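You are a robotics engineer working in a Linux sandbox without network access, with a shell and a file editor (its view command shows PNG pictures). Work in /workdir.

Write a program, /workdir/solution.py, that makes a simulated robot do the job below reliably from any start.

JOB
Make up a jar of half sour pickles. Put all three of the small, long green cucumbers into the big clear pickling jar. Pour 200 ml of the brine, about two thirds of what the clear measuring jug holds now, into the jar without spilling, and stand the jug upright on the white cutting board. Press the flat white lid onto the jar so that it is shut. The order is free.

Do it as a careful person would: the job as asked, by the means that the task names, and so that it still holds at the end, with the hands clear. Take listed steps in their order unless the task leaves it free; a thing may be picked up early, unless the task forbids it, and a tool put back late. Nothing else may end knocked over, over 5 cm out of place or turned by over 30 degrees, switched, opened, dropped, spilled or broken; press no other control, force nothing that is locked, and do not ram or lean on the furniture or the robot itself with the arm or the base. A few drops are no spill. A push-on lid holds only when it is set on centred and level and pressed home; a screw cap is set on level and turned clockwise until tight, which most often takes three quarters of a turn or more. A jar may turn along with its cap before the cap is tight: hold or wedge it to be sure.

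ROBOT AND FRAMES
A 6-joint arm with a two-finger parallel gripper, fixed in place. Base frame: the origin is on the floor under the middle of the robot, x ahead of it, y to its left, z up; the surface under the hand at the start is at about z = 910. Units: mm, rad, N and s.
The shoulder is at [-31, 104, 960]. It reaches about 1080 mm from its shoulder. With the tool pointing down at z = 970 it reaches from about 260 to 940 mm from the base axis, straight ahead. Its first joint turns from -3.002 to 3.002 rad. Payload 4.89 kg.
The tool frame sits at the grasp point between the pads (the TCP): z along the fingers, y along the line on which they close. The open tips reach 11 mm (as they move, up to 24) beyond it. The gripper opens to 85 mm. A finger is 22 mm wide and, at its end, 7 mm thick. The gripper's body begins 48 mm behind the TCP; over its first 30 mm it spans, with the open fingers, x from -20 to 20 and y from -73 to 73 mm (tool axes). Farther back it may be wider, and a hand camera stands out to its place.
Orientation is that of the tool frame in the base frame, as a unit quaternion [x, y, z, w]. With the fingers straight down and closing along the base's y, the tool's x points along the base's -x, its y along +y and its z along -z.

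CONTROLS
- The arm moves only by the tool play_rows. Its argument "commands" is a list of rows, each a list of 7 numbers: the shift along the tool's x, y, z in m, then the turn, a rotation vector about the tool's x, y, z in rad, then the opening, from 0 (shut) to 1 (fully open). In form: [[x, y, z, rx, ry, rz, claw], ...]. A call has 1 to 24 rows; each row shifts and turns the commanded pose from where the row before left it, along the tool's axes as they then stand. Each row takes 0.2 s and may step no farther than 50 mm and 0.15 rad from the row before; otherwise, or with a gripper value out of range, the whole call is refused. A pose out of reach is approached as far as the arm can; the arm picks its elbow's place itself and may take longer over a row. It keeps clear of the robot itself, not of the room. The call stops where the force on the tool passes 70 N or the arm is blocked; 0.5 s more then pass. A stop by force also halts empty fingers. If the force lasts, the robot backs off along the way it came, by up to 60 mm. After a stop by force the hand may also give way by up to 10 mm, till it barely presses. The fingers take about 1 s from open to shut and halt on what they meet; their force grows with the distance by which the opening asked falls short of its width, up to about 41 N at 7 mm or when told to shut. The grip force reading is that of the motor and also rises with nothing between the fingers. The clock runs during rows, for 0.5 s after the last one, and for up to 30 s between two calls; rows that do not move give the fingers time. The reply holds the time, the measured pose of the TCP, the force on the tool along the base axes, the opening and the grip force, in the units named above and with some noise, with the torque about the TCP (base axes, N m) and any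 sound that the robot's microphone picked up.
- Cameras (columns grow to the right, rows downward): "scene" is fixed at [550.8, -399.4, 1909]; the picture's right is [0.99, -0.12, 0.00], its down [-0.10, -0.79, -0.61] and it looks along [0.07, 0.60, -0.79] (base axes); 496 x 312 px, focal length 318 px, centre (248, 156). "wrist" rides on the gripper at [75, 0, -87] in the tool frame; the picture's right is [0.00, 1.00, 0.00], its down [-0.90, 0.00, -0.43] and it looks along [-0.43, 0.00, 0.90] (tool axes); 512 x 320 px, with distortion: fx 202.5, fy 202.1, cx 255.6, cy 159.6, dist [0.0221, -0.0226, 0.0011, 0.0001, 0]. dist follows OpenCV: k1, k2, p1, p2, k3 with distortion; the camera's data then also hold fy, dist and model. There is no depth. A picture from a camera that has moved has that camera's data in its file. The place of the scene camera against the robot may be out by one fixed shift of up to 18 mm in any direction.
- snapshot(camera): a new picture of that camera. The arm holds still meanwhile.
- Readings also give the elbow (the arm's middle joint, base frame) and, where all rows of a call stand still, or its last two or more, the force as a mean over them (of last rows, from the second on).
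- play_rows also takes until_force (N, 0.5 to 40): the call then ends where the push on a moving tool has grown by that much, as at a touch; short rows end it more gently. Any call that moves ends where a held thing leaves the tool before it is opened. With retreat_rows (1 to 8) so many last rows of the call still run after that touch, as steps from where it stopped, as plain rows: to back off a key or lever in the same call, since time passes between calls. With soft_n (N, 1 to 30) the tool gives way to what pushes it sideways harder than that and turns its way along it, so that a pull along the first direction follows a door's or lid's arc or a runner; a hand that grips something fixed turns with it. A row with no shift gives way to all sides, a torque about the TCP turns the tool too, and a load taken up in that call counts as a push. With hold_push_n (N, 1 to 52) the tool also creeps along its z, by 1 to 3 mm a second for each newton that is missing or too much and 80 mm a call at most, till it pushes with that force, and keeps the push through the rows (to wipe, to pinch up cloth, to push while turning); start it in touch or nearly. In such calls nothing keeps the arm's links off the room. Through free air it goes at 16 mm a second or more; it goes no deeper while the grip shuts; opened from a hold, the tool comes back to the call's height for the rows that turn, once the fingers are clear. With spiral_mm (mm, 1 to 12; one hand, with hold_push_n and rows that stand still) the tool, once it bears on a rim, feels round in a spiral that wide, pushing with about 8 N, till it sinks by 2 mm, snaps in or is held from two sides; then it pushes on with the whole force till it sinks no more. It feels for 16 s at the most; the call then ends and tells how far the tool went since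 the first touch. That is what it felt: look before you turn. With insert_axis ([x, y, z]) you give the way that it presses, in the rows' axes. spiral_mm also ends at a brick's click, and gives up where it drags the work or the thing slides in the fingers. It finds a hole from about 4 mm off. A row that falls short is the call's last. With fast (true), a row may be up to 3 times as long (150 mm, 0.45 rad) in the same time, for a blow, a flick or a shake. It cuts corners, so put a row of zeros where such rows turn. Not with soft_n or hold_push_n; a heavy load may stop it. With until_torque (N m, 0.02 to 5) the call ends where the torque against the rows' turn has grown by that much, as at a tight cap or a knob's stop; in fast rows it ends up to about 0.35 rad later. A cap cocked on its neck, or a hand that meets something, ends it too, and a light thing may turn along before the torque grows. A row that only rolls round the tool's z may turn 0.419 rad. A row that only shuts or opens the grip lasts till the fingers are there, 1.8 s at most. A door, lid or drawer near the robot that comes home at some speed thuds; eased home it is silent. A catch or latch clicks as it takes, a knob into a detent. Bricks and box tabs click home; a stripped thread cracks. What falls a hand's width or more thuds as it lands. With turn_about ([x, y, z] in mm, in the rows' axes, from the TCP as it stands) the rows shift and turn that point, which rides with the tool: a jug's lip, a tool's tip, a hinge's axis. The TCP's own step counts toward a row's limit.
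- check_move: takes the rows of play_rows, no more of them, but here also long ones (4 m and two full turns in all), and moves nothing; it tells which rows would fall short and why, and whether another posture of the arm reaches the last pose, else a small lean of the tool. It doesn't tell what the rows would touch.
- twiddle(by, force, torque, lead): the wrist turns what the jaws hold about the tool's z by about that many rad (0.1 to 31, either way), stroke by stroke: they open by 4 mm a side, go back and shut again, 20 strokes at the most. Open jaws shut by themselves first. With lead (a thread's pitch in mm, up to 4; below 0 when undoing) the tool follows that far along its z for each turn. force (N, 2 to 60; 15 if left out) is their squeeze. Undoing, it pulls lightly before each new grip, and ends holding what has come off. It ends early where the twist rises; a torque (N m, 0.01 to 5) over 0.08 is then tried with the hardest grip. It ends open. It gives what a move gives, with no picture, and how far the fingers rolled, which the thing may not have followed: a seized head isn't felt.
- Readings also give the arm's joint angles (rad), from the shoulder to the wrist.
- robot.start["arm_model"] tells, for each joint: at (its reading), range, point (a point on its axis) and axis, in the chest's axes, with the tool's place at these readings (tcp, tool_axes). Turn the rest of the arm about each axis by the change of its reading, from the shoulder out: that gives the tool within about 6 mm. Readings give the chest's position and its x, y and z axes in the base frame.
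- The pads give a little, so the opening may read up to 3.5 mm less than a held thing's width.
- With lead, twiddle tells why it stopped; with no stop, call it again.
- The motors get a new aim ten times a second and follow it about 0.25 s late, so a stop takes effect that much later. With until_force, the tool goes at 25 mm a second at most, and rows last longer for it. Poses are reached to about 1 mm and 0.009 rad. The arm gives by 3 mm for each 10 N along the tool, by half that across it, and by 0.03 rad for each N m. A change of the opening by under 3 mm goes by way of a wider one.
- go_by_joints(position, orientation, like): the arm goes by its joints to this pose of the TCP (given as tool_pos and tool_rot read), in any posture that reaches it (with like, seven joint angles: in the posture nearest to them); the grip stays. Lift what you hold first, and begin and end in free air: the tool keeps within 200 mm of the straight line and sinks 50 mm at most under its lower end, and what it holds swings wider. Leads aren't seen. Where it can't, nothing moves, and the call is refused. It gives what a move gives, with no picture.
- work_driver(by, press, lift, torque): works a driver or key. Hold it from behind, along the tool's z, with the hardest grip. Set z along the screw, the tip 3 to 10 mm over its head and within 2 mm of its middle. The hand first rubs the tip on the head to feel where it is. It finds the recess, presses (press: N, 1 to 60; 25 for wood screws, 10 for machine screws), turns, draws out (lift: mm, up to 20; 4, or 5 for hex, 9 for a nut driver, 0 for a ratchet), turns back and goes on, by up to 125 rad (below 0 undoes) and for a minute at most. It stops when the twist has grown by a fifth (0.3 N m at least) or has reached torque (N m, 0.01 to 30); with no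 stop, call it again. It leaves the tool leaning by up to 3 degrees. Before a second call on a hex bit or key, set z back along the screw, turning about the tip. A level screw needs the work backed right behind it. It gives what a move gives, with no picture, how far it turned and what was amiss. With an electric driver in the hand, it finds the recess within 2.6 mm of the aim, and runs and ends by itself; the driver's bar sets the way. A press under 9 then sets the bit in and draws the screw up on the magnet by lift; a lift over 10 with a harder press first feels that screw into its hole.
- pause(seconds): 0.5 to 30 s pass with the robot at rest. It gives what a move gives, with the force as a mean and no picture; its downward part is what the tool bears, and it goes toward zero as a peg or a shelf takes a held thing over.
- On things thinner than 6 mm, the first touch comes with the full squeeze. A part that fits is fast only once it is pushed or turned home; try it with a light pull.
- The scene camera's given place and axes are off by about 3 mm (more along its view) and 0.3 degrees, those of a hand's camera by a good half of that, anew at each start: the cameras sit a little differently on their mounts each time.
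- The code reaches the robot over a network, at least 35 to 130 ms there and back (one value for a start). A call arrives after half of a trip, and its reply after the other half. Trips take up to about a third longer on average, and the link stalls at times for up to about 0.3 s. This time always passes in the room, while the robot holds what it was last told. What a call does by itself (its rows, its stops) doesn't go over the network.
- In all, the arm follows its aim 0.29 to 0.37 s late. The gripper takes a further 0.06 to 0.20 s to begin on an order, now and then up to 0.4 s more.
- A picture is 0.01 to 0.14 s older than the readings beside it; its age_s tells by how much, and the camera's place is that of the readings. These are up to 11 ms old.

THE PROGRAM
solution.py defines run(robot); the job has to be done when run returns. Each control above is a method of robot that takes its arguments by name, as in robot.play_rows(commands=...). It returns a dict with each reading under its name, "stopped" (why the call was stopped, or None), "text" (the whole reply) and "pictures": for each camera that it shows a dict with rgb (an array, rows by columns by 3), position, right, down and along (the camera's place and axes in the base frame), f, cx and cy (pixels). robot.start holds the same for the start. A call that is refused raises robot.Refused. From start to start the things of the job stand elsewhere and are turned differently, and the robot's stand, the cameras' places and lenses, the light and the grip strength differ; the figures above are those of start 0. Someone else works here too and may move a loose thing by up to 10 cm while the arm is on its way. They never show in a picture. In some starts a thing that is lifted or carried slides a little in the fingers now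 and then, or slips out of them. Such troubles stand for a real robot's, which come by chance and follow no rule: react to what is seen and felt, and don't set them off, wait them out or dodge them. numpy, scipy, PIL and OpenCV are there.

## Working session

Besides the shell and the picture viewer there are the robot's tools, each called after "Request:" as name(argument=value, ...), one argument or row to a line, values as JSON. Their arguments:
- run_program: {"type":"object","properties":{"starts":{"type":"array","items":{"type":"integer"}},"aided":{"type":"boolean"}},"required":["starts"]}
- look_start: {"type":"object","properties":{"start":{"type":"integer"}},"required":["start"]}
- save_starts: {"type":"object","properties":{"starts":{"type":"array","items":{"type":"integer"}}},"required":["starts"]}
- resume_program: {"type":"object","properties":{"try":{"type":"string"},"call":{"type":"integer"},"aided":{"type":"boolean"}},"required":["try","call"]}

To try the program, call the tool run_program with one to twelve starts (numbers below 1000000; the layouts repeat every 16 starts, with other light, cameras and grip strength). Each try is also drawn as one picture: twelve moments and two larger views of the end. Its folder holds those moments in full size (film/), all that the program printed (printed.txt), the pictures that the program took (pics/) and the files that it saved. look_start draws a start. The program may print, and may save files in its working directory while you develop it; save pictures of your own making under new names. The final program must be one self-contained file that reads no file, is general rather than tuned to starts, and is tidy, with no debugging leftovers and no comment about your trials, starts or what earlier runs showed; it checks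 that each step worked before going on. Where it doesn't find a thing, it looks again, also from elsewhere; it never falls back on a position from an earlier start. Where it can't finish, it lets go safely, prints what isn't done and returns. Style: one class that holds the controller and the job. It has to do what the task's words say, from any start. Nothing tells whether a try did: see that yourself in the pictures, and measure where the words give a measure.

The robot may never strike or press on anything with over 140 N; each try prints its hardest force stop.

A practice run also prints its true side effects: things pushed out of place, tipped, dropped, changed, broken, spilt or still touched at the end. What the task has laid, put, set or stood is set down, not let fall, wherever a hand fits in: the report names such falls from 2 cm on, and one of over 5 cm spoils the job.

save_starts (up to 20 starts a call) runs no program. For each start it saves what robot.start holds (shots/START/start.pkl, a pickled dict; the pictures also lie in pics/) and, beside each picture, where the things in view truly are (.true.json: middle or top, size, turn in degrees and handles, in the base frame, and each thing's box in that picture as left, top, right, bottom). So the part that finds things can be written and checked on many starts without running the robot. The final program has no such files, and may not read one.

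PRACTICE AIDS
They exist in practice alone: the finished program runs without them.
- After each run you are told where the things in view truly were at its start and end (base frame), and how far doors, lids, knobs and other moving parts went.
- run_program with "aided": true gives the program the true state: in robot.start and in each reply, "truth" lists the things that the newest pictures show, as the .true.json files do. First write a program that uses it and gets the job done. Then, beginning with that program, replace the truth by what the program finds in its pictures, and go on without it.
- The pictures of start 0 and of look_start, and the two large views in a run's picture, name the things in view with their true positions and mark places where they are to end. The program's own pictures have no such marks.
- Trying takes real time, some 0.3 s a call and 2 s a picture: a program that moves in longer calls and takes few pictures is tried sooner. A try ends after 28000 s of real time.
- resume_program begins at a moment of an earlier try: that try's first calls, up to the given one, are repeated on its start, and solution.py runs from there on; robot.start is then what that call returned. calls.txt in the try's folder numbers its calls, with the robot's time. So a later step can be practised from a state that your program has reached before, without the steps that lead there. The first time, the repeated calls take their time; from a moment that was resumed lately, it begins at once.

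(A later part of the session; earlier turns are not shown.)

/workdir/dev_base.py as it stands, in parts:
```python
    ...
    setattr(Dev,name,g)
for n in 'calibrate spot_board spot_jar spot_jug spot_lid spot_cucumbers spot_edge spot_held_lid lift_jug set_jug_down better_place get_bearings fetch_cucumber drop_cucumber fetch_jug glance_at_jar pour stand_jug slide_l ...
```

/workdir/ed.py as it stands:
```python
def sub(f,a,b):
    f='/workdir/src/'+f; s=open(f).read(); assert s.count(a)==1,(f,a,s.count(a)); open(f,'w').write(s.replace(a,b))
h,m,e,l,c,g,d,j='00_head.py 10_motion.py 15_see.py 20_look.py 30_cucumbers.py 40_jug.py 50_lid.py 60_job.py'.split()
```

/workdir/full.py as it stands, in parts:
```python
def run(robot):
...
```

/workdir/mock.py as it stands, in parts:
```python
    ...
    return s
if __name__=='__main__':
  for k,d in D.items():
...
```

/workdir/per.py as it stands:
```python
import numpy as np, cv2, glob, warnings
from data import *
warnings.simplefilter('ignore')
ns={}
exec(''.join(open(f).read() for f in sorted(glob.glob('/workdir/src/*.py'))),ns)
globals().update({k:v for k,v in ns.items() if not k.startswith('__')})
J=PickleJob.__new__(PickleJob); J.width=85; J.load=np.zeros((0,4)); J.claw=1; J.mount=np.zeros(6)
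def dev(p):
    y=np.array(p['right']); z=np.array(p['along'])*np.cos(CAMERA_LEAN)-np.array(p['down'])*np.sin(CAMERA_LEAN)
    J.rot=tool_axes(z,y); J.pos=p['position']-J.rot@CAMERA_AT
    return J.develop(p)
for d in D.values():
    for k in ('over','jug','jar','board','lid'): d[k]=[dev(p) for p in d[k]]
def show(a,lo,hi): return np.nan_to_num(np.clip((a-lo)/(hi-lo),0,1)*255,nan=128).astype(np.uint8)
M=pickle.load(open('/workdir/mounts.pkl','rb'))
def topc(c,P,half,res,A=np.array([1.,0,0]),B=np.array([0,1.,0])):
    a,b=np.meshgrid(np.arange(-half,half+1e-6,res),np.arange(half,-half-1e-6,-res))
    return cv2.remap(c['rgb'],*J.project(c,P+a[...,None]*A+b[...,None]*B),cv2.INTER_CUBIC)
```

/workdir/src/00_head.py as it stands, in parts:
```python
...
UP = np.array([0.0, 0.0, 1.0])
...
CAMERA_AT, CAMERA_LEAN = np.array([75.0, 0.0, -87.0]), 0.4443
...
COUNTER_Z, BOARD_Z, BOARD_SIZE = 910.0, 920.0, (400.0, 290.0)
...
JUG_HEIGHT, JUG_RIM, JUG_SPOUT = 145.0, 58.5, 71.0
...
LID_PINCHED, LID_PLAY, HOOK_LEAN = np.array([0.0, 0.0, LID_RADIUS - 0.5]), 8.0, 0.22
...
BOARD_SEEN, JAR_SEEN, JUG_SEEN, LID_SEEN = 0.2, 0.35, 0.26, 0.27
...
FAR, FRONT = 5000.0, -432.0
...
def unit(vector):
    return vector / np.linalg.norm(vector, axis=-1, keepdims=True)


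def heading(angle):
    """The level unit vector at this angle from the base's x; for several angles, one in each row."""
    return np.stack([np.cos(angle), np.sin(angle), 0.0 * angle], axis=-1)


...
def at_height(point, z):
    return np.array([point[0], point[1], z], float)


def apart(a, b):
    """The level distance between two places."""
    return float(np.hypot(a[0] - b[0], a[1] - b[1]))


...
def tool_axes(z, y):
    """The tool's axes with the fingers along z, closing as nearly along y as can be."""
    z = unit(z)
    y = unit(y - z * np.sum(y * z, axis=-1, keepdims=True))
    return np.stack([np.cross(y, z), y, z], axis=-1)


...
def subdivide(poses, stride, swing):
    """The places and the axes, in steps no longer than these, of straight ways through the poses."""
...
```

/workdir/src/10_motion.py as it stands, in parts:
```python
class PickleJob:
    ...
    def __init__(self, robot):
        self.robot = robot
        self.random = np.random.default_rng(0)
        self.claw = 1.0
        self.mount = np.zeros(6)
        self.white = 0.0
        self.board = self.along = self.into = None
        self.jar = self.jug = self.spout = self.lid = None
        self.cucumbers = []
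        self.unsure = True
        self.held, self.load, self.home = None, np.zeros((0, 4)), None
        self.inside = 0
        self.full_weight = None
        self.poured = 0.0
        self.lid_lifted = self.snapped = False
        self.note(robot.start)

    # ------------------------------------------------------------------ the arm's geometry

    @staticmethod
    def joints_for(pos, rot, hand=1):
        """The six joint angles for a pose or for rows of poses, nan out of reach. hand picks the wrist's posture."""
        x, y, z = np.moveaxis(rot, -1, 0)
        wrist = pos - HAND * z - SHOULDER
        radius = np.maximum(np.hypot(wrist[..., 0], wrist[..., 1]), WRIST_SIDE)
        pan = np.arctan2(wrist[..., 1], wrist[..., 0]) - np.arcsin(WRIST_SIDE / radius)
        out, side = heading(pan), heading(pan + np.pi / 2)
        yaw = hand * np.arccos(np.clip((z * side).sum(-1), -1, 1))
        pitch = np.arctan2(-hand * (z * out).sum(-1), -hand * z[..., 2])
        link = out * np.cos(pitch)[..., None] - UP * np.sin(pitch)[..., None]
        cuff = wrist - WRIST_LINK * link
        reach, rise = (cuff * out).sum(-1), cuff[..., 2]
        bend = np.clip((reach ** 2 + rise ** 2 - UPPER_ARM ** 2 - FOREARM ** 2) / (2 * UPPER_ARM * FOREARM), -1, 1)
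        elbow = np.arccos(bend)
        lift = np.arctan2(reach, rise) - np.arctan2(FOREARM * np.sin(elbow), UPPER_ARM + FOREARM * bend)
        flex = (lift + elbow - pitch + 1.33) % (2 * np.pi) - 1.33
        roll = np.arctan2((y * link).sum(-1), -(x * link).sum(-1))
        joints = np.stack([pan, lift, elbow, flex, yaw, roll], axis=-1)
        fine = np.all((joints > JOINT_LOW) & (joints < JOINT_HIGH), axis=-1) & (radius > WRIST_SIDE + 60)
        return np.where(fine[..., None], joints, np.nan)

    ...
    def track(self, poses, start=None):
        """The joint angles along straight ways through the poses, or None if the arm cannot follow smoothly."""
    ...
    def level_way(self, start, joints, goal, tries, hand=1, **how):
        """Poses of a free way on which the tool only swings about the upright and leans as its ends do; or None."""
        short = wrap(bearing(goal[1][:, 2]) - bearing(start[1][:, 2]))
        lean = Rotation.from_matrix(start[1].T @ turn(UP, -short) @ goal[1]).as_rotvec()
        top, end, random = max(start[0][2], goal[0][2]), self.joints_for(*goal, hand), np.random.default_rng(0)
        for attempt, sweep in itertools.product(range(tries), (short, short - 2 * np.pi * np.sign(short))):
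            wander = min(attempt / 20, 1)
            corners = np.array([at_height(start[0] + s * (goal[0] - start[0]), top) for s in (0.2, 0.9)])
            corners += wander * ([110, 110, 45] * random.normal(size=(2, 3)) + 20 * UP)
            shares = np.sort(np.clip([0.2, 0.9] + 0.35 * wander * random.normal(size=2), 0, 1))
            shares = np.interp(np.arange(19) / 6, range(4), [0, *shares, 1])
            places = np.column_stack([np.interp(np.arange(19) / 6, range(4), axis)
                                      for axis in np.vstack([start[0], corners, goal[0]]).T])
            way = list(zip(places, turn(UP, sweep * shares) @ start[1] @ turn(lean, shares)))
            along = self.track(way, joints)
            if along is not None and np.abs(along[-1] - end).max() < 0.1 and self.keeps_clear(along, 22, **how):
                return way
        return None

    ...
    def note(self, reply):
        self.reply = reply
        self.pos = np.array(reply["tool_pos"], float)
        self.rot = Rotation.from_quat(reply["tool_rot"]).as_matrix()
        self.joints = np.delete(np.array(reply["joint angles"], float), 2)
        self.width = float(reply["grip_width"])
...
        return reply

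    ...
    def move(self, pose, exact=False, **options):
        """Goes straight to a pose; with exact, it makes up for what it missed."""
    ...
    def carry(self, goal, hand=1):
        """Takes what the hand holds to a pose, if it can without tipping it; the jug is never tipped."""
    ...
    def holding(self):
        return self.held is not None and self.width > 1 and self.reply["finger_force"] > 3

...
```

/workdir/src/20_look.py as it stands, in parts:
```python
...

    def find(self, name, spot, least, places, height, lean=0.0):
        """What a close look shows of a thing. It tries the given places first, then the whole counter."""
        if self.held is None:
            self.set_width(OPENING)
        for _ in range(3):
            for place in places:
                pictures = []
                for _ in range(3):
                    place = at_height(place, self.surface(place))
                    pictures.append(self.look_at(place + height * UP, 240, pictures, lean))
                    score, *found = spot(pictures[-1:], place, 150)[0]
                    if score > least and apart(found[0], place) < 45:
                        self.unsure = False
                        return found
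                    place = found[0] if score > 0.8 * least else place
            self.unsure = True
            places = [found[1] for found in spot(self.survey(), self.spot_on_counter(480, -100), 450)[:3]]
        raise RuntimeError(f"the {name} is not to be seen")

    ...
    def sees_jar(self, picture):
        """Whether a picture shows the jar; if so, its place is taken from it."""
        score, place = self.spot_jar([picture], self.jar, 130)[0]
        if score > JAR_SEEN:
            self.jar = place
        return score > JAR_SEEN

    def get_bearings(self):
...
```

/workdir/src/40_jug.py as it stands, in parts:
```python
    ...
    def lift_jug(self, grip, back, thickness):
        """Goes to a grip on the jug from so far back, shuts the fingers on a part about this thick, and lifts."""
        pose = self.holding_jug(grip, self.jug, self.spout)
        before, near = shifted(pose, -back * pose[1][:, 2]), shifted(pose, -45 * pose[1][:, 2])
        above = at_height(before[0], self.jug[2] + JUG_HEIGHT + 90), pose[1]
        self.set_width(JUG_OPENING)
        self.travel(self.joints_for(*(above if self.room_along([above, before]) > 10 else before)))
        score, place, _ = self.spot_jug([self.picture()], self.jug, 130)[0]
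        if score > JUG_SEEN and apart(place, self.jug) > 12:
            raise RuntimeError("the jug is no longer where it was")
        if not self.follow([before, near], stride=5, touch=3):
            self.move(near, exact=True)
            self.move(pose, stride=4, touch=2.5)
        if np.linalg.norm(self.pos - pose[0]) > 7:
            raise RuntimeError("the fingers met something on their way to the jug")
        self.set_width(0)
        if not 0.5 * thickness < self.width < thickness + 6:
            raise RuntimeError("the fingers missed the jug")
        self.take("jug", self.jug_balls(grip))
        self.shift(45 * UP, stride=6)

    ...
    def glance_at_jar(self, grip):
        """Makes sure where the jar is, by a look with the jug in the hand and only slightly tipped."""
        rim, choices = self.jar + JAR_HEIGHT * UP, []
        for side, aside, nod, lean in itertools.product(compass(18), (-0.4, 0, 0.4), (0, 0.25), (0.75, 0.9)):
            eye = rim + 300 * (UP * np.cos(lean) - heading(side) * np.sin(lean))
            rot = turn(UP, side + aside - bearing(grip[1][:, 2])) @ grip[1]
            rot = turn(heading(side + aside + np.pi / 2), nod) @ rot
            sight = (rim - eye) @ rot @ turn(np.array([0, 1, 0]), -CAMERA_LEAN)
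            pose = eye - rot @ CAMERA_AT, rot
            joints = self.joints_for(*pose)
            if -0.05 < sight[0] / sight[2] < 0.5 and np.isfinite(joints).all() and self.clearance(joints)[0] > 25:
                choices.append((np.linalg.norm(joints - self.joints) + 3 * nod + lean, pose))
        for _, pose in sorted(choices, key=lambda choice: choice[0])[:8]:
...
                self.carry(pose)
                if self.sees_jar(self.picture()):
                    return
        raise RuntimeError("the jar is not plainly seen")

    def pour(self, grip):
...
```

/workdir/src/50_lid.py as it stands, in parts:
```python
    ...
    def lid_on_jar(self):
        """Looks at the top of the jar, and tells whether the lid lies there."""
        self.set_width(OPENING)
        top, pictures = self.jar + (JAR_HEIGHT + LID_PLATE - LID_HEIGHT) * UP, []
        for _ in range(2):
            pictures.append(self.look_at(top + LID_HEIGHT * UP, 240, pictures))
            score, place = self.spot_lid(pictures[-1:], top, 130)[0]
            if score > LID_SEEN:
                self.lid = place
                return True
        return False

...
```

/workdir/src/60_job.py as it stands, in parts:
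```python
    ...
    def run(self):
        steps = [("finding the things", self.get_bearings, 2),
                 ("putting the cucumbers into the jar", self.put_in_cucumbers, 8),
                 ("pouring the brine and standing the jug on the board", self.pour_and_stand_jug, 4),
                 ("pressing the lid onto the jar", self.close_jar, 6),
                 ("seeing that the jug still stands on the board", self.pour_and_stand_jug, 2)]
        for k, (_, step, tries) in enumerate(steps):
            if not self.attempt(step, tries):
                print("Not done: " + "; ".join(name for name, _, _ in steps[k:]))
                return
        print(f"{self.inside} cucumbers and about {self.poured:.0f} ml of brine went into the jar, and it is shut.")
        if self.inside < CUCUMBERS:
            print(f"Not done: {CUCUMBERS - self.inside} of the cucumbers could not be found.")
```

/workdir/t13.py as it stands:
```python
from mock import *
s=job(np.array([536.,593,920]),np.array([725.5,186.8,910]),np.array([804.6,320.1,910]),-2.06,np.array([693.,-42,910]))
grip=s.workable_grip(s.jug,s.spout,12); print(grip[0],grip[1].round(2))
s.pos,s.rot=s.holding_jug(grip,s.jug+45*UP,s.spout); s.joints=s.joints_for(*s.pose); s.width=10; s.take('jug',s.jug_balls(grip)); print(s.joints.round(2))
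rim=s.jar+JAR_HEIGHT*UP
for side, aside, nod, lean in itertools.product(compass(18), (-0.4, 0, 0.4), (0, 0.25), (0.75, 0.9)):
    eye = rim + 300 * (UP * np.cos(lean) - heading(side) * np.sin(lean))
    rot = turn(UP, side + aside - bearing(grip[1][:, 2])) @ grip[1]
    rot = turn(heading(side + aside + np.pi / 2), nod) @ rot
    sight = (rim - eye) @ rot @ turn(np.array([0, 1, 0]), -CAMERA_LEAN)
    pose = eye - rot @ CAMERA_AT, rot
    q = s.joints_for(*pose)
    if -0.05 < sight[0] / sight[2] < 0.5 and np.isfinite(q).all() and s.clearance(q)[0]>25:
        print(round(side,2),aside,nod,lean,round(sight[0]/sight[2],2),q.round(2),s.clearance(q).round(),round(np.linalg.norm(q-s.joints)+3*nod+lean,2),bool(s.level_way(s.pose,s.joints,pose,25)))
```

```bash
cd /workdir && python3 - <<'EOF'
from ed import *
s=open('src/10_motion.py').read()
a=s.index("            wander = min(attempt / 20, 1)"); b=s.index("            places = np.column_stack([np.interp(")
s=s[:a]+"""            wander = min(attempt / 10, 1.2) * random.random()
            shares = np.array([0, 1]) + 0.3 * wander * random.random(2) * [1, -1]
            corners = np.array([at_height(start[0] + s * (goal[0] - start[0]), top) for s in shares])
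            corners += wander * ([110, 110, 40] * random.normal(size=(2, 3)) + 170 * random.random() * UP)
            shares = np.sort(np.clip(shares + 0.35 * wander * random.normal(size=2), 0, 1))
            shares = np.interp(np.arange(19) / 6, range(4), [0, *shares, 1])
"""+s[b:]
open('src/10_motion.py','w').write(s)
sub(g,"""        for _, pose in sorted(choices, key=lambda choice: choice[0])[:8]:
            if self.level_way(self.pose, self.joints, pose, 25):
                self.carry(pose)
                if self.sees_jar(self.picture()):
                    return
        raise RuntimeError("the jar is not plainly seen")
""","""        poses = (pose for _, pose in sorted(choices, key=lambda choice: choice[0]))
        for pose in itertools.islice((pose for pose in poses if self.level_way(self.pose, self.joints, pose, 25)), 5):
            self.carry(pose)
            if self.sees_jar(self.picture()):
                return
        raise RuntimeError("the jar is not plainly seen")
""")
sub(g,"""        above = at_height(before[0], self.jug[2] + JUG_HEIGHT + 90), pose[1]
""","""        above = at_height(before[0], self.jug[2] + JUG_HEIGHT + 140), tool_axes(pose[1][:, 2] - 0.8 * UP, pose[1][:, 1])
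""")
sub(g,"""        if not self.follow([before, near], stride=5, touch=3):
            self.move(near, exact=True)
            self.move(pose, stride=4, touch=2.5)
        if np.linalg.norm(self.pos - pose[0]) > 7:
""","""        if not self.follow([before, near], stride=5, swing=0.03, touch=3):
            self.move(near, exact=True)
            if self.move(pose, stride=4, touch=2.5) and np.linalg.norm(self.pos - pose[0]) > 4:
                self.move(pose, stride=2, touch=2.5)
        if np.linalg.norm(self.pos - pose[0]) > 8:
""")
sub(l,"""                    if score > least and apart(found[0], place) < 45:
""","""                    if self.plain(score, least, apart(found[0], place)) and apart(found[0], place) < 45:
""")
sub(l,"""    def find(self, name,""",'''    @staticmethod
    def plain(score, least, off):
        """Whether a score is enough to believe; less will do for a thing seen right where it was expected."""
        return score > (0.65 * least if off < 7 else least)

    def find(self, name,''')
sub(l,"""        if score > JAR_SEEN:
            self.jar = place
        return score > JAR_SEEN
""","""        seen = self.plain(score, JAR_SEEN, apart(place, self.jar))
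        if seen:
            self.jar = place
        return seen
""")
sub(d,"            if score > LID_SEEN:\n","            if self.plain(score, LID_SEEN, apart(place, top)):\n")
EOF
cat > mc.py <<'EOF'
"""Kinematic stand-in: runs the real job code on random layouts with ideal eyes."""
from per import *
import sys,time,inspect
class Kin(PickleJob):
    def __init__(s,W):
        class R:
            start={'tool_pos':[219.9,319.6,1310.9],'tool_rot':[0,1,0,0],'joint angles':[0.723,-0.274,0,1.358,1.084,1.571,0.721],'grip_width':85,'text':'','time':0,'finger_force':0}
        super().__init__(R); s.W=W; s.log=[]; s.robot=s; s.joints=s.joints_for(s.pos,s.rot); s.left=300.; s.worst=99; s.ups=0
    def play_rows(s,**k): s.snapped=True; return None
    def note(s,r):
        if r is not None: super().note(r)
    def tell(s,t):
        s.log.append(str(t))
        if not isinstance(t,RuntimeError):
            import traceback; traceback.print_exc()
    def follow(s,poses,stride=40,swing=.12,touch=None):
        who=[f.function for f in inspect.stack(0)[1:4]]
        al=s.track([s.pose,*poses],s.joints)
        if al is None:
            if 'travel' in who: 
                pl,ax=subdivide([s.pose,*poses],3,0.01); q=s.joints
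                for p,a in zip(pl,ax):
                    c=np.nan_to_num(np.array([s.joints_for(p,a,h) for h in (1,-1)]),nan=99); q=c[np.abs(c-q).max(1).argmin()]
                al=[q]
            else: s.log.append('NOTRACK '+'/'.join(who)); al=[s.joints_for(*poses[-1])]
        if s.held=='jug' and 'carry' in who and len(poses)>3 and s.width<6: s.ups=max(s.ups,max(p[0][2] for p in poses)-s.home[0][2])
        s.pos,s.rot=poses[-1]; s.joints=al[-1]
        if 'slide_lid' in who and touch==6: s.W['lid']=at_height(s.pos+62.8*unit(s.pos-s._b),COUNTER_Z)
        if 'slide_lid' in who and touch==3: s._b=s.pos
        if 'pour' in who:
            tilt=np.degrees(np.arccos(np.clip((s.rot@s._up)[2],-1,1))); s.left=min(s.left,np.clip(300-(tilt-56)*17,0,300))
        if 'touch_lid' in who and touch: s.pos=s.pos+10.5*UP
        return 'hook_lid' in who and bool(touch) or ('touch_lid' in who and bool(touch))
    def set_width(s,w):
        who=[f.function for f in inspect.stack(0)[1:3]]; s.claw=w/85; s.width=w; s.reply['finger_force']=0
        if w==0 and 'lift_jug' in who: s.width=10 if s.rot[2,2]>-0.7 else 5.5; s.reply['finger_force']=30; s._up=s.rot[2]
        if w==0 and 'fetch_lid' in who: s.width=12; s.reply['finger_force']=30
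        if w==34: s.width=30; s.reply['finger_force']=12
    def take(s,name,balls):
        super().take(name,balls)
        if name=='cucumber': s.W['cuc']=[c for c in s.W['cuc'] if apart(c[0],s.pos)>25]
    def set_jug_down(s,grip,place,spout,back):
        super().set_jug_down(grip,place,spout,back); s.W['jug'],s.W['spout']=place,spout
    def set_lid_on(s,u): super().set_lid_on(u); s.W['lid']=s.lid
    def better_place(s): s.log.append('restage'); return super().better_place()
    def weigh(s,t): return 1.5+s.left*NEWTON_PER_ML
    def picture(s): return {'position':s.pos+s.rot@CAMERA_AT}
    def calibrate(s,*a): pass
    def place_board(s,p): s.board=s.W['board']; s.along=heading(np.radians(-44)); s.into=np.cross(UP,s.along); return True
    def spot_jar(s,*a): return [(1,s.W['jar'])]
    def spot_jug(s,*a): return [(1,s.W['jug'],s.W['spout'])]
    def spot_lid(s,p,near,r): return [(float(abs(near[2]-s.W['lid'][2])<50),s.W['lid'])]
    def spot_cucumbers(s,p,near,reach): return [c for c in s.W['cuc'] if apart(c[0],near)<reach]
    def spot_edge(s,p,near): return at_height(near+s.into*(FRONT-(near-s.board)@s.into),COUNTER_Z),1
    def spot_held_lid(s,p,n): return LID_PINCHED,n
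def layout(seed,moved):
    r=np.random.default_rng(seed); b=np.array([r.choice([430,466,501,536]),r.choice([593,629,664]),910.])+20*U-2*V-0*UP
    b=at_height(b,910); P=lambda u,v:b+u*U+v*V
    while True:
        jar=np.array([r.uniform(295,410),r.uniform(-165,60)]); jug=np.array([r.uniform(325,735),r.uniform(-160,90)]); lid=np.array([540.,-337]); sp=r.uniform(-np.pi,np.pi)
        if np.linalg.norm(jar-jug)<180: continue
        if moved:
            k=r.integers(3); d=heading(r.uniform(0,7))[:2]*r.uniform(40,100); x=[jar,jug,lid][k]; x+=d
        h=P(*jug)-96*heading(sp); hu=np.array([(h-b)@U,(h-b)@V])
        if np.linalg.norm(jar-jug)>150 and apart(h,P(*jar))>100 and max(jar[1]+76,jug[1]+60,hu[1]+10)<175 and (jar[0]>280 or jar[1]<-225) and (jug[0]>265 or jug[1]<-210) and max(jug[0]+70,hu[0])<870 and min(np.linalg.norm(lid-jar),np.linalg.norm(lid-jug))>145 and lid[1]>-385: break
    cs=[]
    while len(cs)<3:
        c=P(r.uniform(-150,140),r.uniform(-105,85))+25*UP
        if all(apart(c,o[0])>105 for o in cs): cs.append((c,r.uniform(-3,3)))
    return dict(board=at_height(b,920),jar=P(*jar),jug=P(*jug),spout=sp,lid=P(*lid),cuc=cs),f"b{b[:2].round()} jar{jar.round()} jug{jug.round()} sp{sp:.2f} lid{lid.round()}"
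def one(seed):
    import io,contextlib
    W,txt=layout(seed,seed%2); s=Kin(W); t=time.time(); o=io.StringIO()
    with contextlib.redirect_stdout(o): s.run()
    ok='Not done' not in o.getvalue()
    return seed,ok,round(time.time()-t),round(s.ups),s.log,txt
if __name__=='__main__':
    from multiprocessing import Pool
    seeds=eval(sys.argv[1]); R=[]
    with Pool(2) as p:
        for r in p.imap_unordered(one,seeds):
            R.append(r)
            if not r[1] or set(r[4])-{'restage'} or r[4].count('restage')>1: print(r[0],r[1],r[2],'s',{k:r[4].count(k) for k in r[4]},r[5],flush=True)
    print('ok',sum(r[1] for r in R),'of',len(R),'restaged',sum('restage' in r[4] for r in R),'rim carry heights',sorted(r[3] for r in R if r[3]),'time',np.percentile([r[2] for r in R],[50,100]))
EOF
export OMP_NUM_THREADS=1 OPENBLAS_NUM_THREADS=1; python3 t13.py | awk '{print $NF}' | sort | uniq -c | tail -3; timeout 550 python3 mc.py "range(40)"
```

```text
     23 False
      2 True
      2 ]
15 False 2 s {'there is no room to take a cucumber': 8} b[549. 648.] jar[ 307. -153.] jug[512.  84.] sp1.77 lid[ 540. -337.]
10 False 39 s {'restage': 4, 'there is no room to take the jug': 4} b[549. 648.] jar[334. -35.] jug[634.  47.] sp2.72 lid[ 540. -337.]
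ok 38 of 40 restaged 23 rim carry heights [45, 45, 45, 45, 45, 45, 45, 45, 45, 45, 45, 45, 45, 45, 45, 45, 45, 45, 45, 52, 55, 229] time [ 5. 39.]
```

```bash
cd /workdir && wc -l src/*.py && cat src/00_head.py src/10_motion.py
```

```text
  112 src/00_head.py
  264 src/10_motion.py
  266 src/15_see.py
  118 src/20_look.py
   96 src/30_cucumbers.py
  219 src/40_jug.py
  220 src/50_lid.py
   49 src/60_job.py
 1344 total
"""Makes up a jar of half sour pickles: cucumbers in, 200 ml of brine, jug on the board, lid on.

Lengths are in mm, forces in N, and all places are in the robot's base frame. A pose is a pair of the
TCP's place and the tool's axes (as columns). The place of a thing is the middle of its foot.
"""
import itertools

import cv2
import numpy as np
from scipy import ndimage, optimize
from scipy.spatial.transform import Rotation

UP = np.array([0.0, 0.0, 1.0])

# The arm and the hand.
SHOULDER = np.array([60.0, 0.0, 960.0])
UPPER_ARM, FOREARM, WRIST_SIDE, WRIST_LINK, HAND = 425.0, 392.0, 134.0, 100.0, 242.1
JOINT_LOW = np.array([-2.9, -1.55, 0.3, -1.05, -2.85, -2.95])
JOINT_HIGH = np.array([2.9, 1.85, 2.75, 4.6, 2.85, 2.95])
OPENING, SHUT_TIPS = 85.0, 24.0
CAMERA_AT, CAMERA_LEAN = np.array([75.0, 0.0, -87.0]), 0.4443

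# The things of the job.
COUNTER_Z, BOARD_Z, BOARD_SIZE = 910.0, 920.0, (400.0, 290.0)
JAR_HEIGHT, JAR_MOUTH, JAR_BEAD, JAR_BODY = 190.0, 51.3, 57.5, 76.0
JUG_HEIGHT, JUG_RIM, JUG_SPOUT = 145.0, 58.5, 71.0
JUG_HANDLE, JUG_BAR, JUG_WALL = np.array([-96.0, 0.0, 100.0]), 10.0, 2.5
JUG_OPENING = 28.0
LID_RADIUS, LID_HEIGHT, LID_PLATE = 62.5, 12.0, 5.0
LID_PINCHED, LID_PLAY, HOOK_LEAN = np.array([0.0, 0.0, LID_RADIUS - 0.5]), 8.0, 0.22
CUCUMBERS, CUCUMBER_RADIUS, CUCUMBER_GRIP = 3, 15.0, 12.0
BRINE_ML, BRINE_SLACK, NEWTON_PER_ML, ML_PER_DEGREE = 200.0, 5.0, 0.00981, 15.0

# The least scores at which a thing counts as seen.
BOARD_SEEN, JAR_SEEN, JUG_SEEN, LID_SEEN = 0.2, 0.35, 0.26, 0.27

# The kitchen, as boxes (along the counter, into it, up) about the middle of the cutting board.
FAR, FRONT = 5000.0, -432.0
KEEP_OUT = np.array([
    [[-FAR, FRONT - 6, 0], [FAR, FAR, COUNTER_Z]],   # counter
    [[-FAR, FRONT - 18, 0], [FAR, FAR, 830]],        # drawers and their handles
    [[885, -FAR, 0], [FAR, FAR, FAR]],               # side wall and its plug
    [[-45, 105, 1390], [FAR, FAR, FAR]],             # wall cabinet
    [[240, 185, 0], [FAR, FAR, 1130]],               # appliances
    [[720, 185, 0], [FAR, FAR, FAR]],                # blender
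    [[740, 155, 0], [FAR, FAR, 1160]],               # wine glass
    [[-FAR, 250, 0], [FAR, FAR, 1150]],              # groceries
    [[-FAR, 165, 0], [FAR, FAR, 955]],               # small things behind the board
    [[-320, -170, 0], [-225, FAR, 985]],             # paper towels
    [[-FAR, -120, 0], [-320, FAR, 1040]],            # bowl
    [[150, -330, 0], [FAR, FAR, 1105]],              # where jar and jug may be, while they are not found
], float)


def unit(vector):
    return vector / np.linalg.norm(vector, axis=-1, keepdims=True)


def heading(angle):
    """The level unit vector at this angle from the base's x; for several angles, one in each row."""
    return np.stack([np.cos(angle), np.sin(angle), 0.0 * angle], axis=-1)


def compass(count):
    """So many angles, evenly round the circle."""
    return np.linspace(-np.pi, np.pi, count, endpoint=False)


def bearing(vector):
    return float(np.arctan2(vector[1], vector[0]))


def wrap(angle):
    return (angle + np.pi) % (2 * np.pi) - np.pi


def at_height(point, z):
    return np.array([point[0], point[1], z], float)


def apart(a, b):
    """The level distance between two places."""
    return float(np.hypot(a[0] - b[0], a[1] - b[1]))


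def turn(axis, angle):
    return Rotation.from_rotvec(np.multiply.outer(angle, axis)).as_matrix()


def tool_axes(z, y):
    """The tool's axes with the fingers along z, closing as nearly along y as can be."""
    z = unit(z)
    y = unit(y - z * np.sum(y * z, axis=-1, keepdims=True))
    return np.stack([np.cross(y, z), y, z], axis=-1)


def shifted(pose, shift):
    return pose[0] + shift, pose[1]


def subdivide(poses, stride, swing):
    """The places and the axes, in steps no longer than these, of straight ways through the poses."""
    places, axes = [poses[0][0][None]], [poses[0][1][None]]
    for (pos, rot), (next_pos, next_rot) in zip(poses, poses[1:]):
        twist = Rotation.from_matrix(rot.T @ next_rot).as_rotvec()
        steps = int(max(1, np.ceil(np.linalg.norm(next_pos - pos) / stride), np.ceil(np.linalg.norm(twist) / swing)))
        shares = np.arange(1, steps + 1) / steps
        places.append(pos + np.outer(shares, next_pos - pos))
        axes.append(rot @ turn(twist, shares))
    return np.concatenate(places), np.concatenate(axes)


class PickleJob:
    """The controller, the eyes and the job."""

    def __init__(self, robot):
        self.robot = robot
        self.random = np.random.default_rng(0)
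        self.claw = 1.0
        self.mount = np.zeros(6)
        self.white = 0.0
        self.board = self.along = self.into = None
        self.jar = self.jug = self.spout = self.lid = None
        self.cucumbers = []
        self.unsure = True
        self.held, self.load, self.home = None, np.zeros((0, 4)), None
        self.inside = 0
        self.full_weight = None
        self.poured = 0.0
        self.lid_lifted = self.snapped = False
        self.note(robot.start)

    # ------------------------------------------------------------------ the arm's geometry

    @staticmethod
    def joints_for(pos, rot, hand=1):
        """The six joint angles for a pose or for rows of poses, nan out of reach. hand picks the wrist's posture."""
        x, y, z = np.moveaxis(rot, -1, 0)
        wrist = pos - HAND * z - SHOULDER
        radius = np.maximum(np.hypot(wrist[..., 0], wrist[..., 1]), WRIST_SIDE)
        pan = np.arctan2(wrist[..., 1], wrist[..., 0]) - np.arcsin(WRIST_SIDE / radius)
        out, side = heading(pan), heading(pan + np.pi / 2)
        yaw = hand * np.arccos(np.clip((z * side).sum(-1), -1, 1))
        pitch = np.arctan2(-hand * (z * out).sum(-1), -hand * z[..., 2])
        link = out * np.cos(pitch)[..., None] - UP * np.sin(pitch)[..., None]
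        cuff = wrist - WRIST_LINK * link
        reach, rise = (cuff * out).sum(-1), cuff[..., 2]
        bend = np.clip((reach ** 2 + rise ** 2 - UPPER_ARM ** 2 - FOREARM ** 2) / (2 * UPPER_ARM * FOREARM), -1, 1)
        elbow = np.arccos(bend)
        lift = np.arctan2(reach, rise) - np.arctan2(FOREARM * np.sin(elbow), UPPER_ARM + FOREARM * bend)
        flex = (lift + elbow - pitch + 1.33) % (2 * np.pi) - 1.33
        roll = np.arctan2((y * link).sum(-1), -(x * link).sum(-1))
        joints = np.stack([pan, lift, elbow, flex, yaw, roll], axis=-1)
        fine = np.all((joints > JOINT_LOW) & (joints < JOINT_HIGH), axis=-1) & (radius > WRIST_SIDE + 60)
        return np.where(fine[..., None], joints, np.nan)

    @staticmethod
    def chain(joints):
        """For rows of joint angles: the TCP, the tool's axes, and the middles and radii of balls that cover the arm."""
        pan, lift, elbow, flex, yaw, roll = np.atleast_2d(joints).T[:, :, None]
        out, side = heading(pan[:, 0]), heading(pan[:, 0] + np.pi / 2)
        knee = SHOULDER + UPPER_ARM * (out * np.sin(lift) + UP * np.cos(lift))
        cuff = knee + FOREARM * (out * np.sin(lift + elbow) + UP * np.cos(lift + elbow))
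        pitch = lift + elbow - flex
        link = out * np.cos(pitch) - UP * np.sin(pitch)
        wrist = cuff + WRIST_SIDE * side + WRIST_LINK * link
        z = side * np.cos(yaw) - (UP * np.cos(pitch) + out * np.sin(pitch)) * np.sin(yaw)
        x = -link * np.cos(roll) - np.cross(z, link) * np.sin(roll)
        balls = [(SHOULDER + s * (knee - SHOULDER) + 138 * side, 62) for s in np.linspace(0, 1, 7)]
        balls += [(knee + s * (cuff - knee) + 7 * side, 62 - 15 * s) for s in np.linspace(0, 1, 8)]
        balls += [(cuff + s * side, 52) for s in (-25, 60)]
        balls += [(wrist + s * link, 52) for s in (-125, -75, -25, 25)]
        balls += [(wrist + s * z, 48) for s in (-25, 35, 75)]
        middles, radii = zip(*balls)
        rot = np.stack([x, np.cross(z, x), z], axis=2)
        return wrist + HAND * z, rot, np.stack(middles, axis=1), np.array(radii, float)

    @staticmethod
    def hand_balls(width, fingers):
        """Balls (x, y, z, radius) in the tool frame that cover the hand."""
        balls = [[0, 0, -125, 42], [0, 0, -90, 40], [82, 0, -100, 30], [55, 0, -125, 22], [-50, 0, -115, 32]]
        for sign in (-1, 1):
            balls += [[0, sign * 50, -72, 22], [0, sign * (22 + 0.4 * width), -42, 20]]
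            if fingers:
                balls += [[0, sign * (width / 2), z, 11] for z in (-15, 0, 13 - 0.13 * width)]
        return np.array(balls, float)

    def posts(self, ignore, spare):
        """The upright cylinders (x, y, top, radius) of what stands about, with room to spare for jar and jug."""
        posts, ignore = [[0, 0, 850, 225], [SHOULDER[0], 0, 1030, 70]], (*ignore, self.held)
        if self.jar is not None and "jar" not in ignore:
            posts.append([*self.jar[:2], self.jar[2] + JAR_HEIGHT + LID_PLATE, LID_RADIUS + spare])
            posts.append([*self.jar[:2], self.jar[2] + JAR_HEIGHT - 42, JAR_BODY + spare])
        if self.jug is not None and "jug" not in ignore:
            for offset, radius in ((0, JUG_RIM + 3), (50, 23), (-80, 24)):
                posts.append([*(self.jug + offset * heading(self.spout))[:2], self.jug[2] + JUG_HEIGHT, radius + spare])
        if self.lid is not None and "lid" not in ignore:
            posts.append([*self.lid[:2], self.lid[2] + LID_HEIGHT, LID_RADIUS])
        for (middle, angle), offset in itertools.product(self.cucumbers, (-30, -10, 10, 30)):
            posts.append([*(middle + offset * heading(angle))[:2], middle[2] + CUCUMBER_RADIUS, CUCUMBER_RADIUS])
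        return np.array(posts, float)

    def gaps(self, middles, radii, ignore=(), spare=0):
        """How far each ball keeps from the kitchen and the things in it."""
        posts = self.posts(ignore, spare)
        beside = np.linalg.norm(middles[..., None, :2] - posts[:, :2], axis=-1) - posts[:, 3]
        outside = [np.stack([beside, middles[..., None, 2] - posts[:, 2], 0 * beside - FAR], axis=-1)]
        if self.board is not None:
            boxes = KEEP_OUT if self.unsure else KEEP_OUT[:-1]
            local = (middles - at_height(self.board, 0)) @ np.column_stack([self.along, self.into, UP])
            outside.append(np.maximum(boxes[:, 0] - local[..., None, :], local[..., None, :] - boxes[:, 1]))
        outside = np.concatenate(outside, axis=-2)
        distance = np.linalg.norm(np.maximum(outside, 0), axis=-1) + np.minimum(outside.max(axis=-1), 0)
        return distance.min(axis=-1) - radii

    def clearance(self, joints, width=None, load=None, fingers=True, ignore=(), spare=0):
        """For rows of joint angles: the least gap between robot and surroundings, or between hand and arm."""
        pos, rot, arm, arm_radii = self.chain(joints)
        hand = self.hand_balls(self.width if width is None else width, fingers)
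        hand = np.vstack([hand, self.load if load is None else load])
        middles = pos[:, None] + np.einsum("nij,kj->nki", rot, hand[:, :3])
        own = np.linalg.norm(middles[:, :, None] - arm[:, None, :16], axis=-1) - hand[:, 3, None] - arm_radii[:16]
        return np.minimum.reduce([self.gaps(arm[:, 3:], arm_radii[3:], spare=spare).min(axis=1),
                                  self.gaps(middles, hand[:, 3], ignore, spare).min(axis=1), own.min(axis=(1, 2))])

    def track(self, poses, start=None):
        """The joint angles along straight ways through the poses, or None if the arm cannot follow smoothly."""
        places, axes = subdivide(poses, 30, 0.1)
        postures = np.nan_to_num(np.stack([self.joints_for(places, axes, hand) for hand in (1, -1)], axis=1), nan=99)
        joints = [postures[0, 0] if start is None else start]
        for choices in postures:
            steps = np.abs(choices - joints[-1]).max(axis=1)
            if steps.min() > 0.4 or choices[steps.argmin(), 0] == 99:
                return None
            joints.append(choices[steps.argmin()])
        return np.array(joints[1:])

    def room_along(self, poses, start=None, **how):
        """The least clearance on straight ways through the poses; -inf if the arm cannot follow."""
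        joints = self.track(poses, start)
        return -np.inf if joints is None else float(self.clearance(joints, **how).min())

    def keeps_clear(self, joints, margin, **how):
        """Whether a way in joint angles keeps the margin, or near its ends as much as these have."""
        ends = joints[[0, -1]]
        need = np.minimum(self.clearance(ends, **how) - 3 + 100 * np.abs(joints[:, None] - ends).max(axis=2), margin)
        return all(np.all(self.clearance(joints[k::4], **how) >= need[k::4].min(axis=1))
                   for k in range(min(4, len(joints))))

    def joint_way(self, goal):
        """Joint angles at the corners of a free way to the goal, wide of jar and jug where it can be; or None."""
        ends = np.array([self.joints, goal])
        spread = np.array([0.3, 0.4, 0.4, 0.6, 0.5, 0.4])
        for spare in [spare for spare in (100, 50) if self.clearance(ends, spare=spare).min() > 15] + [0]:
            for scale, stops in ((0, 0), (0.4, 1), (0.5, 2), (1.0, 1), (1.0, 2), (1.6, 2), (1.6, 3))[:4 if spare else 7]:
                count = 150 if stops else 1
                vias = ends[0] + np.sort(self.random.random((count, stops, 1)), axis=1) * (ends[1] - ends[0])
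                vias += scale * (spread * self.random.normal(size=(count, stops, 6)) - [0, 0.25, 0, 0, 0, 0])
                ways = [np.vstack([ends[0], via, ends[1]]) for via in np.clip(vias, JOINT_LOW, JOINT_HIGH)]
                for way in sorted(ways, key=lambda way: np.linalg.norm(np.diff(way, axis=0) / spread, axis=1).sum()):
                    legs = [np.linspace(a, b, 2 + int(np.abs(b - a).max() / 0.06)) for a, b in zip(way, way[1:])]
                    if self.keeps_clear(np.vstack(legs), 25, spare=spare):
                        return way
        return None

    def level_way(self, start, joints, goal, tries, hand=1, **how):
        """Poses of a free way on which the tool only swings about the upright and leans as its ends do; or None."""
        short = wrap(bearing(goal[1][:, 2]) - bearing(start[1][:, 2]))
        lean = Rotation.from_matrix(start[1].T @ turn(UP, -short) @ goal[1]).as_rotvec()
        top, end, random = max(start[0][2], goal[0][2]), self.joints_for(*goal, hand), np.random.default_rng(0)
        for attempt, sweep in itertools.product(range(tries), (short, short - 2 * np.pi * np.sign(short))):
            wander = min(attempt / 10, 1.2) * random.random()
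            shares = np.array([0, 1]) + 0.3 * wander * random.random(2) * [1, -1]
            corners = np.array([at_height(start[0] + s * (goal[0] - start[0]), top) for s in shares])
            corners += wander * ([110, 110, 40] * random.normal(size=(2, 3)) + 170 * random.random() * UP)
            shares = np.sort(np.clip(shares + 0.35 * wander * random.normal(size=2), 0, 1))
            shares = np.interp(np.arange(19) / 6, range(4), [0, *shares, 1])
            places = np.column_stack([np.interp(np.arange(19) / 6, range(4), axis)
                                      for axis in np.vstack([start[0], corners, goal[0]]).T])
            way = list(zip(places, turn(UP, sweep * shares) @ start[1] @ turn(lean, shares)))
            along = self.track(way, joints)
            if along is not None and np.abs(along[-1] - end).max() < 0.1 and self.keeps_clear(along, 22, **how):
                return way
        return None

    # ------------------------------------------------------------------ moving

    def note(self, reply):
        self.reply = reply
        self.pos = np.array(reply["tool_pos"], float)
        self.rot = Rotation.from_quat(reply["tool_rot"]).as_matrix()
        self.joints = np.delete(np.array(reply["joint angles"], float), 2)
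        self.width = float(reply["grip_width"])
        self.snapped = self.snapped or "snap" in reply["text"].partition("heard:")[2]
        return reply

    @property
    def pose(self):
        return self.pos, self.rot

    def follow(self, poses, stride=40.0, swing=0.12, touch=None):
        """Goes straight from pose to pose. With touch, it stops at that force and tells whether it did."""
        places, axes = subdivide([self.pose, *poses], stride, swing)
        shifts = np.einsum("nji,nj->ni", axes[:-1], np.diff(places, axis=0)) / 1000
        twists = Rotation.from_matrix(axes[:-1].transpose(0, 2, 1) @ axes[1:]).as_rotvec()
        rows = np.column_stack([shifts, twists, np.full(len(shifts), self.claw)])
        for part in np.array_split(rows, int(np.ceil(len(rows) / 24))):
            options = {"until_force": touch} if touch else {}
            stopped = self.note(self.robot.play_rows(commands=part.tolist(), **options))["stopped"]
            if stopped and touch and "as was asked" in stopped:
                return True
            if stopped:
                raise RuntimeError(stopped)
        return False

    def move(self, pose, exact=False, **options):
        """Goes straight to a pose; with exact, it makes up for what it missed."""
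        touched = self.follow([pose], **options)
        for _ in range(2 if exact and not touched else 0):
            if len(subdivide([self.pose, pose], 0.7, 0.005)[0]) > 2:
                self.follow([pose], stride=5)
        if not touched and len(subdivide([self.pose, pose], 20, 0.08)[0]) > 2:
            raise RuntimeError("the arm does not reach its goal")
        return touched

    def shift(self, by, **options):
        return self.move(shifted(self.pose, by), **options)

    def travel(self, goal):
        """Goes to these joint angles by a way that keeps clear of everything."""
        for _ in range(3):
            way = self.joint_way(goal) if np.isfinite(goal).all() else None
            if way is None:
                raise RuntimeError("there is no free way for the arm")
            poses = []
            for a, b in zip(way, way[1:]):
                fine = len(subdivide(list(zip(*self.chain(np.linspace(a, b, 12))[:2])), 4, 0.012)[0])
                count = int(np.ceil(max(fine / 10, np.abs(b - a).max() / 0.13)))
                poses += zip(*self.chain(np.linspace(a, b, count + 1)[1:])[:2])
            self.follow(poses, stride=49, swing=0.148)
            if np.abs(self.joints - goal).max() < 0.15:
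                return
        raise RuntimeError("the arm does not reach its goal")

    def carry(self, goal, hand=1):
        """Takes what the hand holds to a pose, if it can without tipping it; the jug is never tipped."""
        way = self.level_way(self.pose, self.joints, goal, 300, hand)
        if way is not None:
            self.follow(way[1:], stride=25, swing=0.08)
        elif self.held == "jug":
            raise RuntimeError("there is no free way for the jug")
        else:
            self.travel(self.joints_for(*goal, hand))
        self.move(goal, exact=True)

    def set_width(self, width):
        claw = float(np.clip(width / OPENING, 0, 1))
        if claw != self.claw:
            self.robot.play_rows(commands=[[0, 0, 0, 0, 0, 0, claw]])
            self.claw = claw
            self.note(self.robot.pause(seconds=0.6))

    def take(self, name, balls):
        """Notes that the hand now holds a thing, covered by these balls, and where it took it."""
        self.held, self.load, self.home = name, np.array(balls, float), self.pose

    def holding(self):
        return self.held is not None and self.width > 1 and self.reply["finger_force"] > 3

    def release(self, width):
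        self.held, self.load, self.home = None, np.zeros((0, 4)), None
        self.set_width(width)

    def weigh(self, seconds):
        """The load that the hand bears, as a mean over some seconds."""
        return -float(self.note(self.robot.pause(seconds=seconds))["mean force"][2])
```

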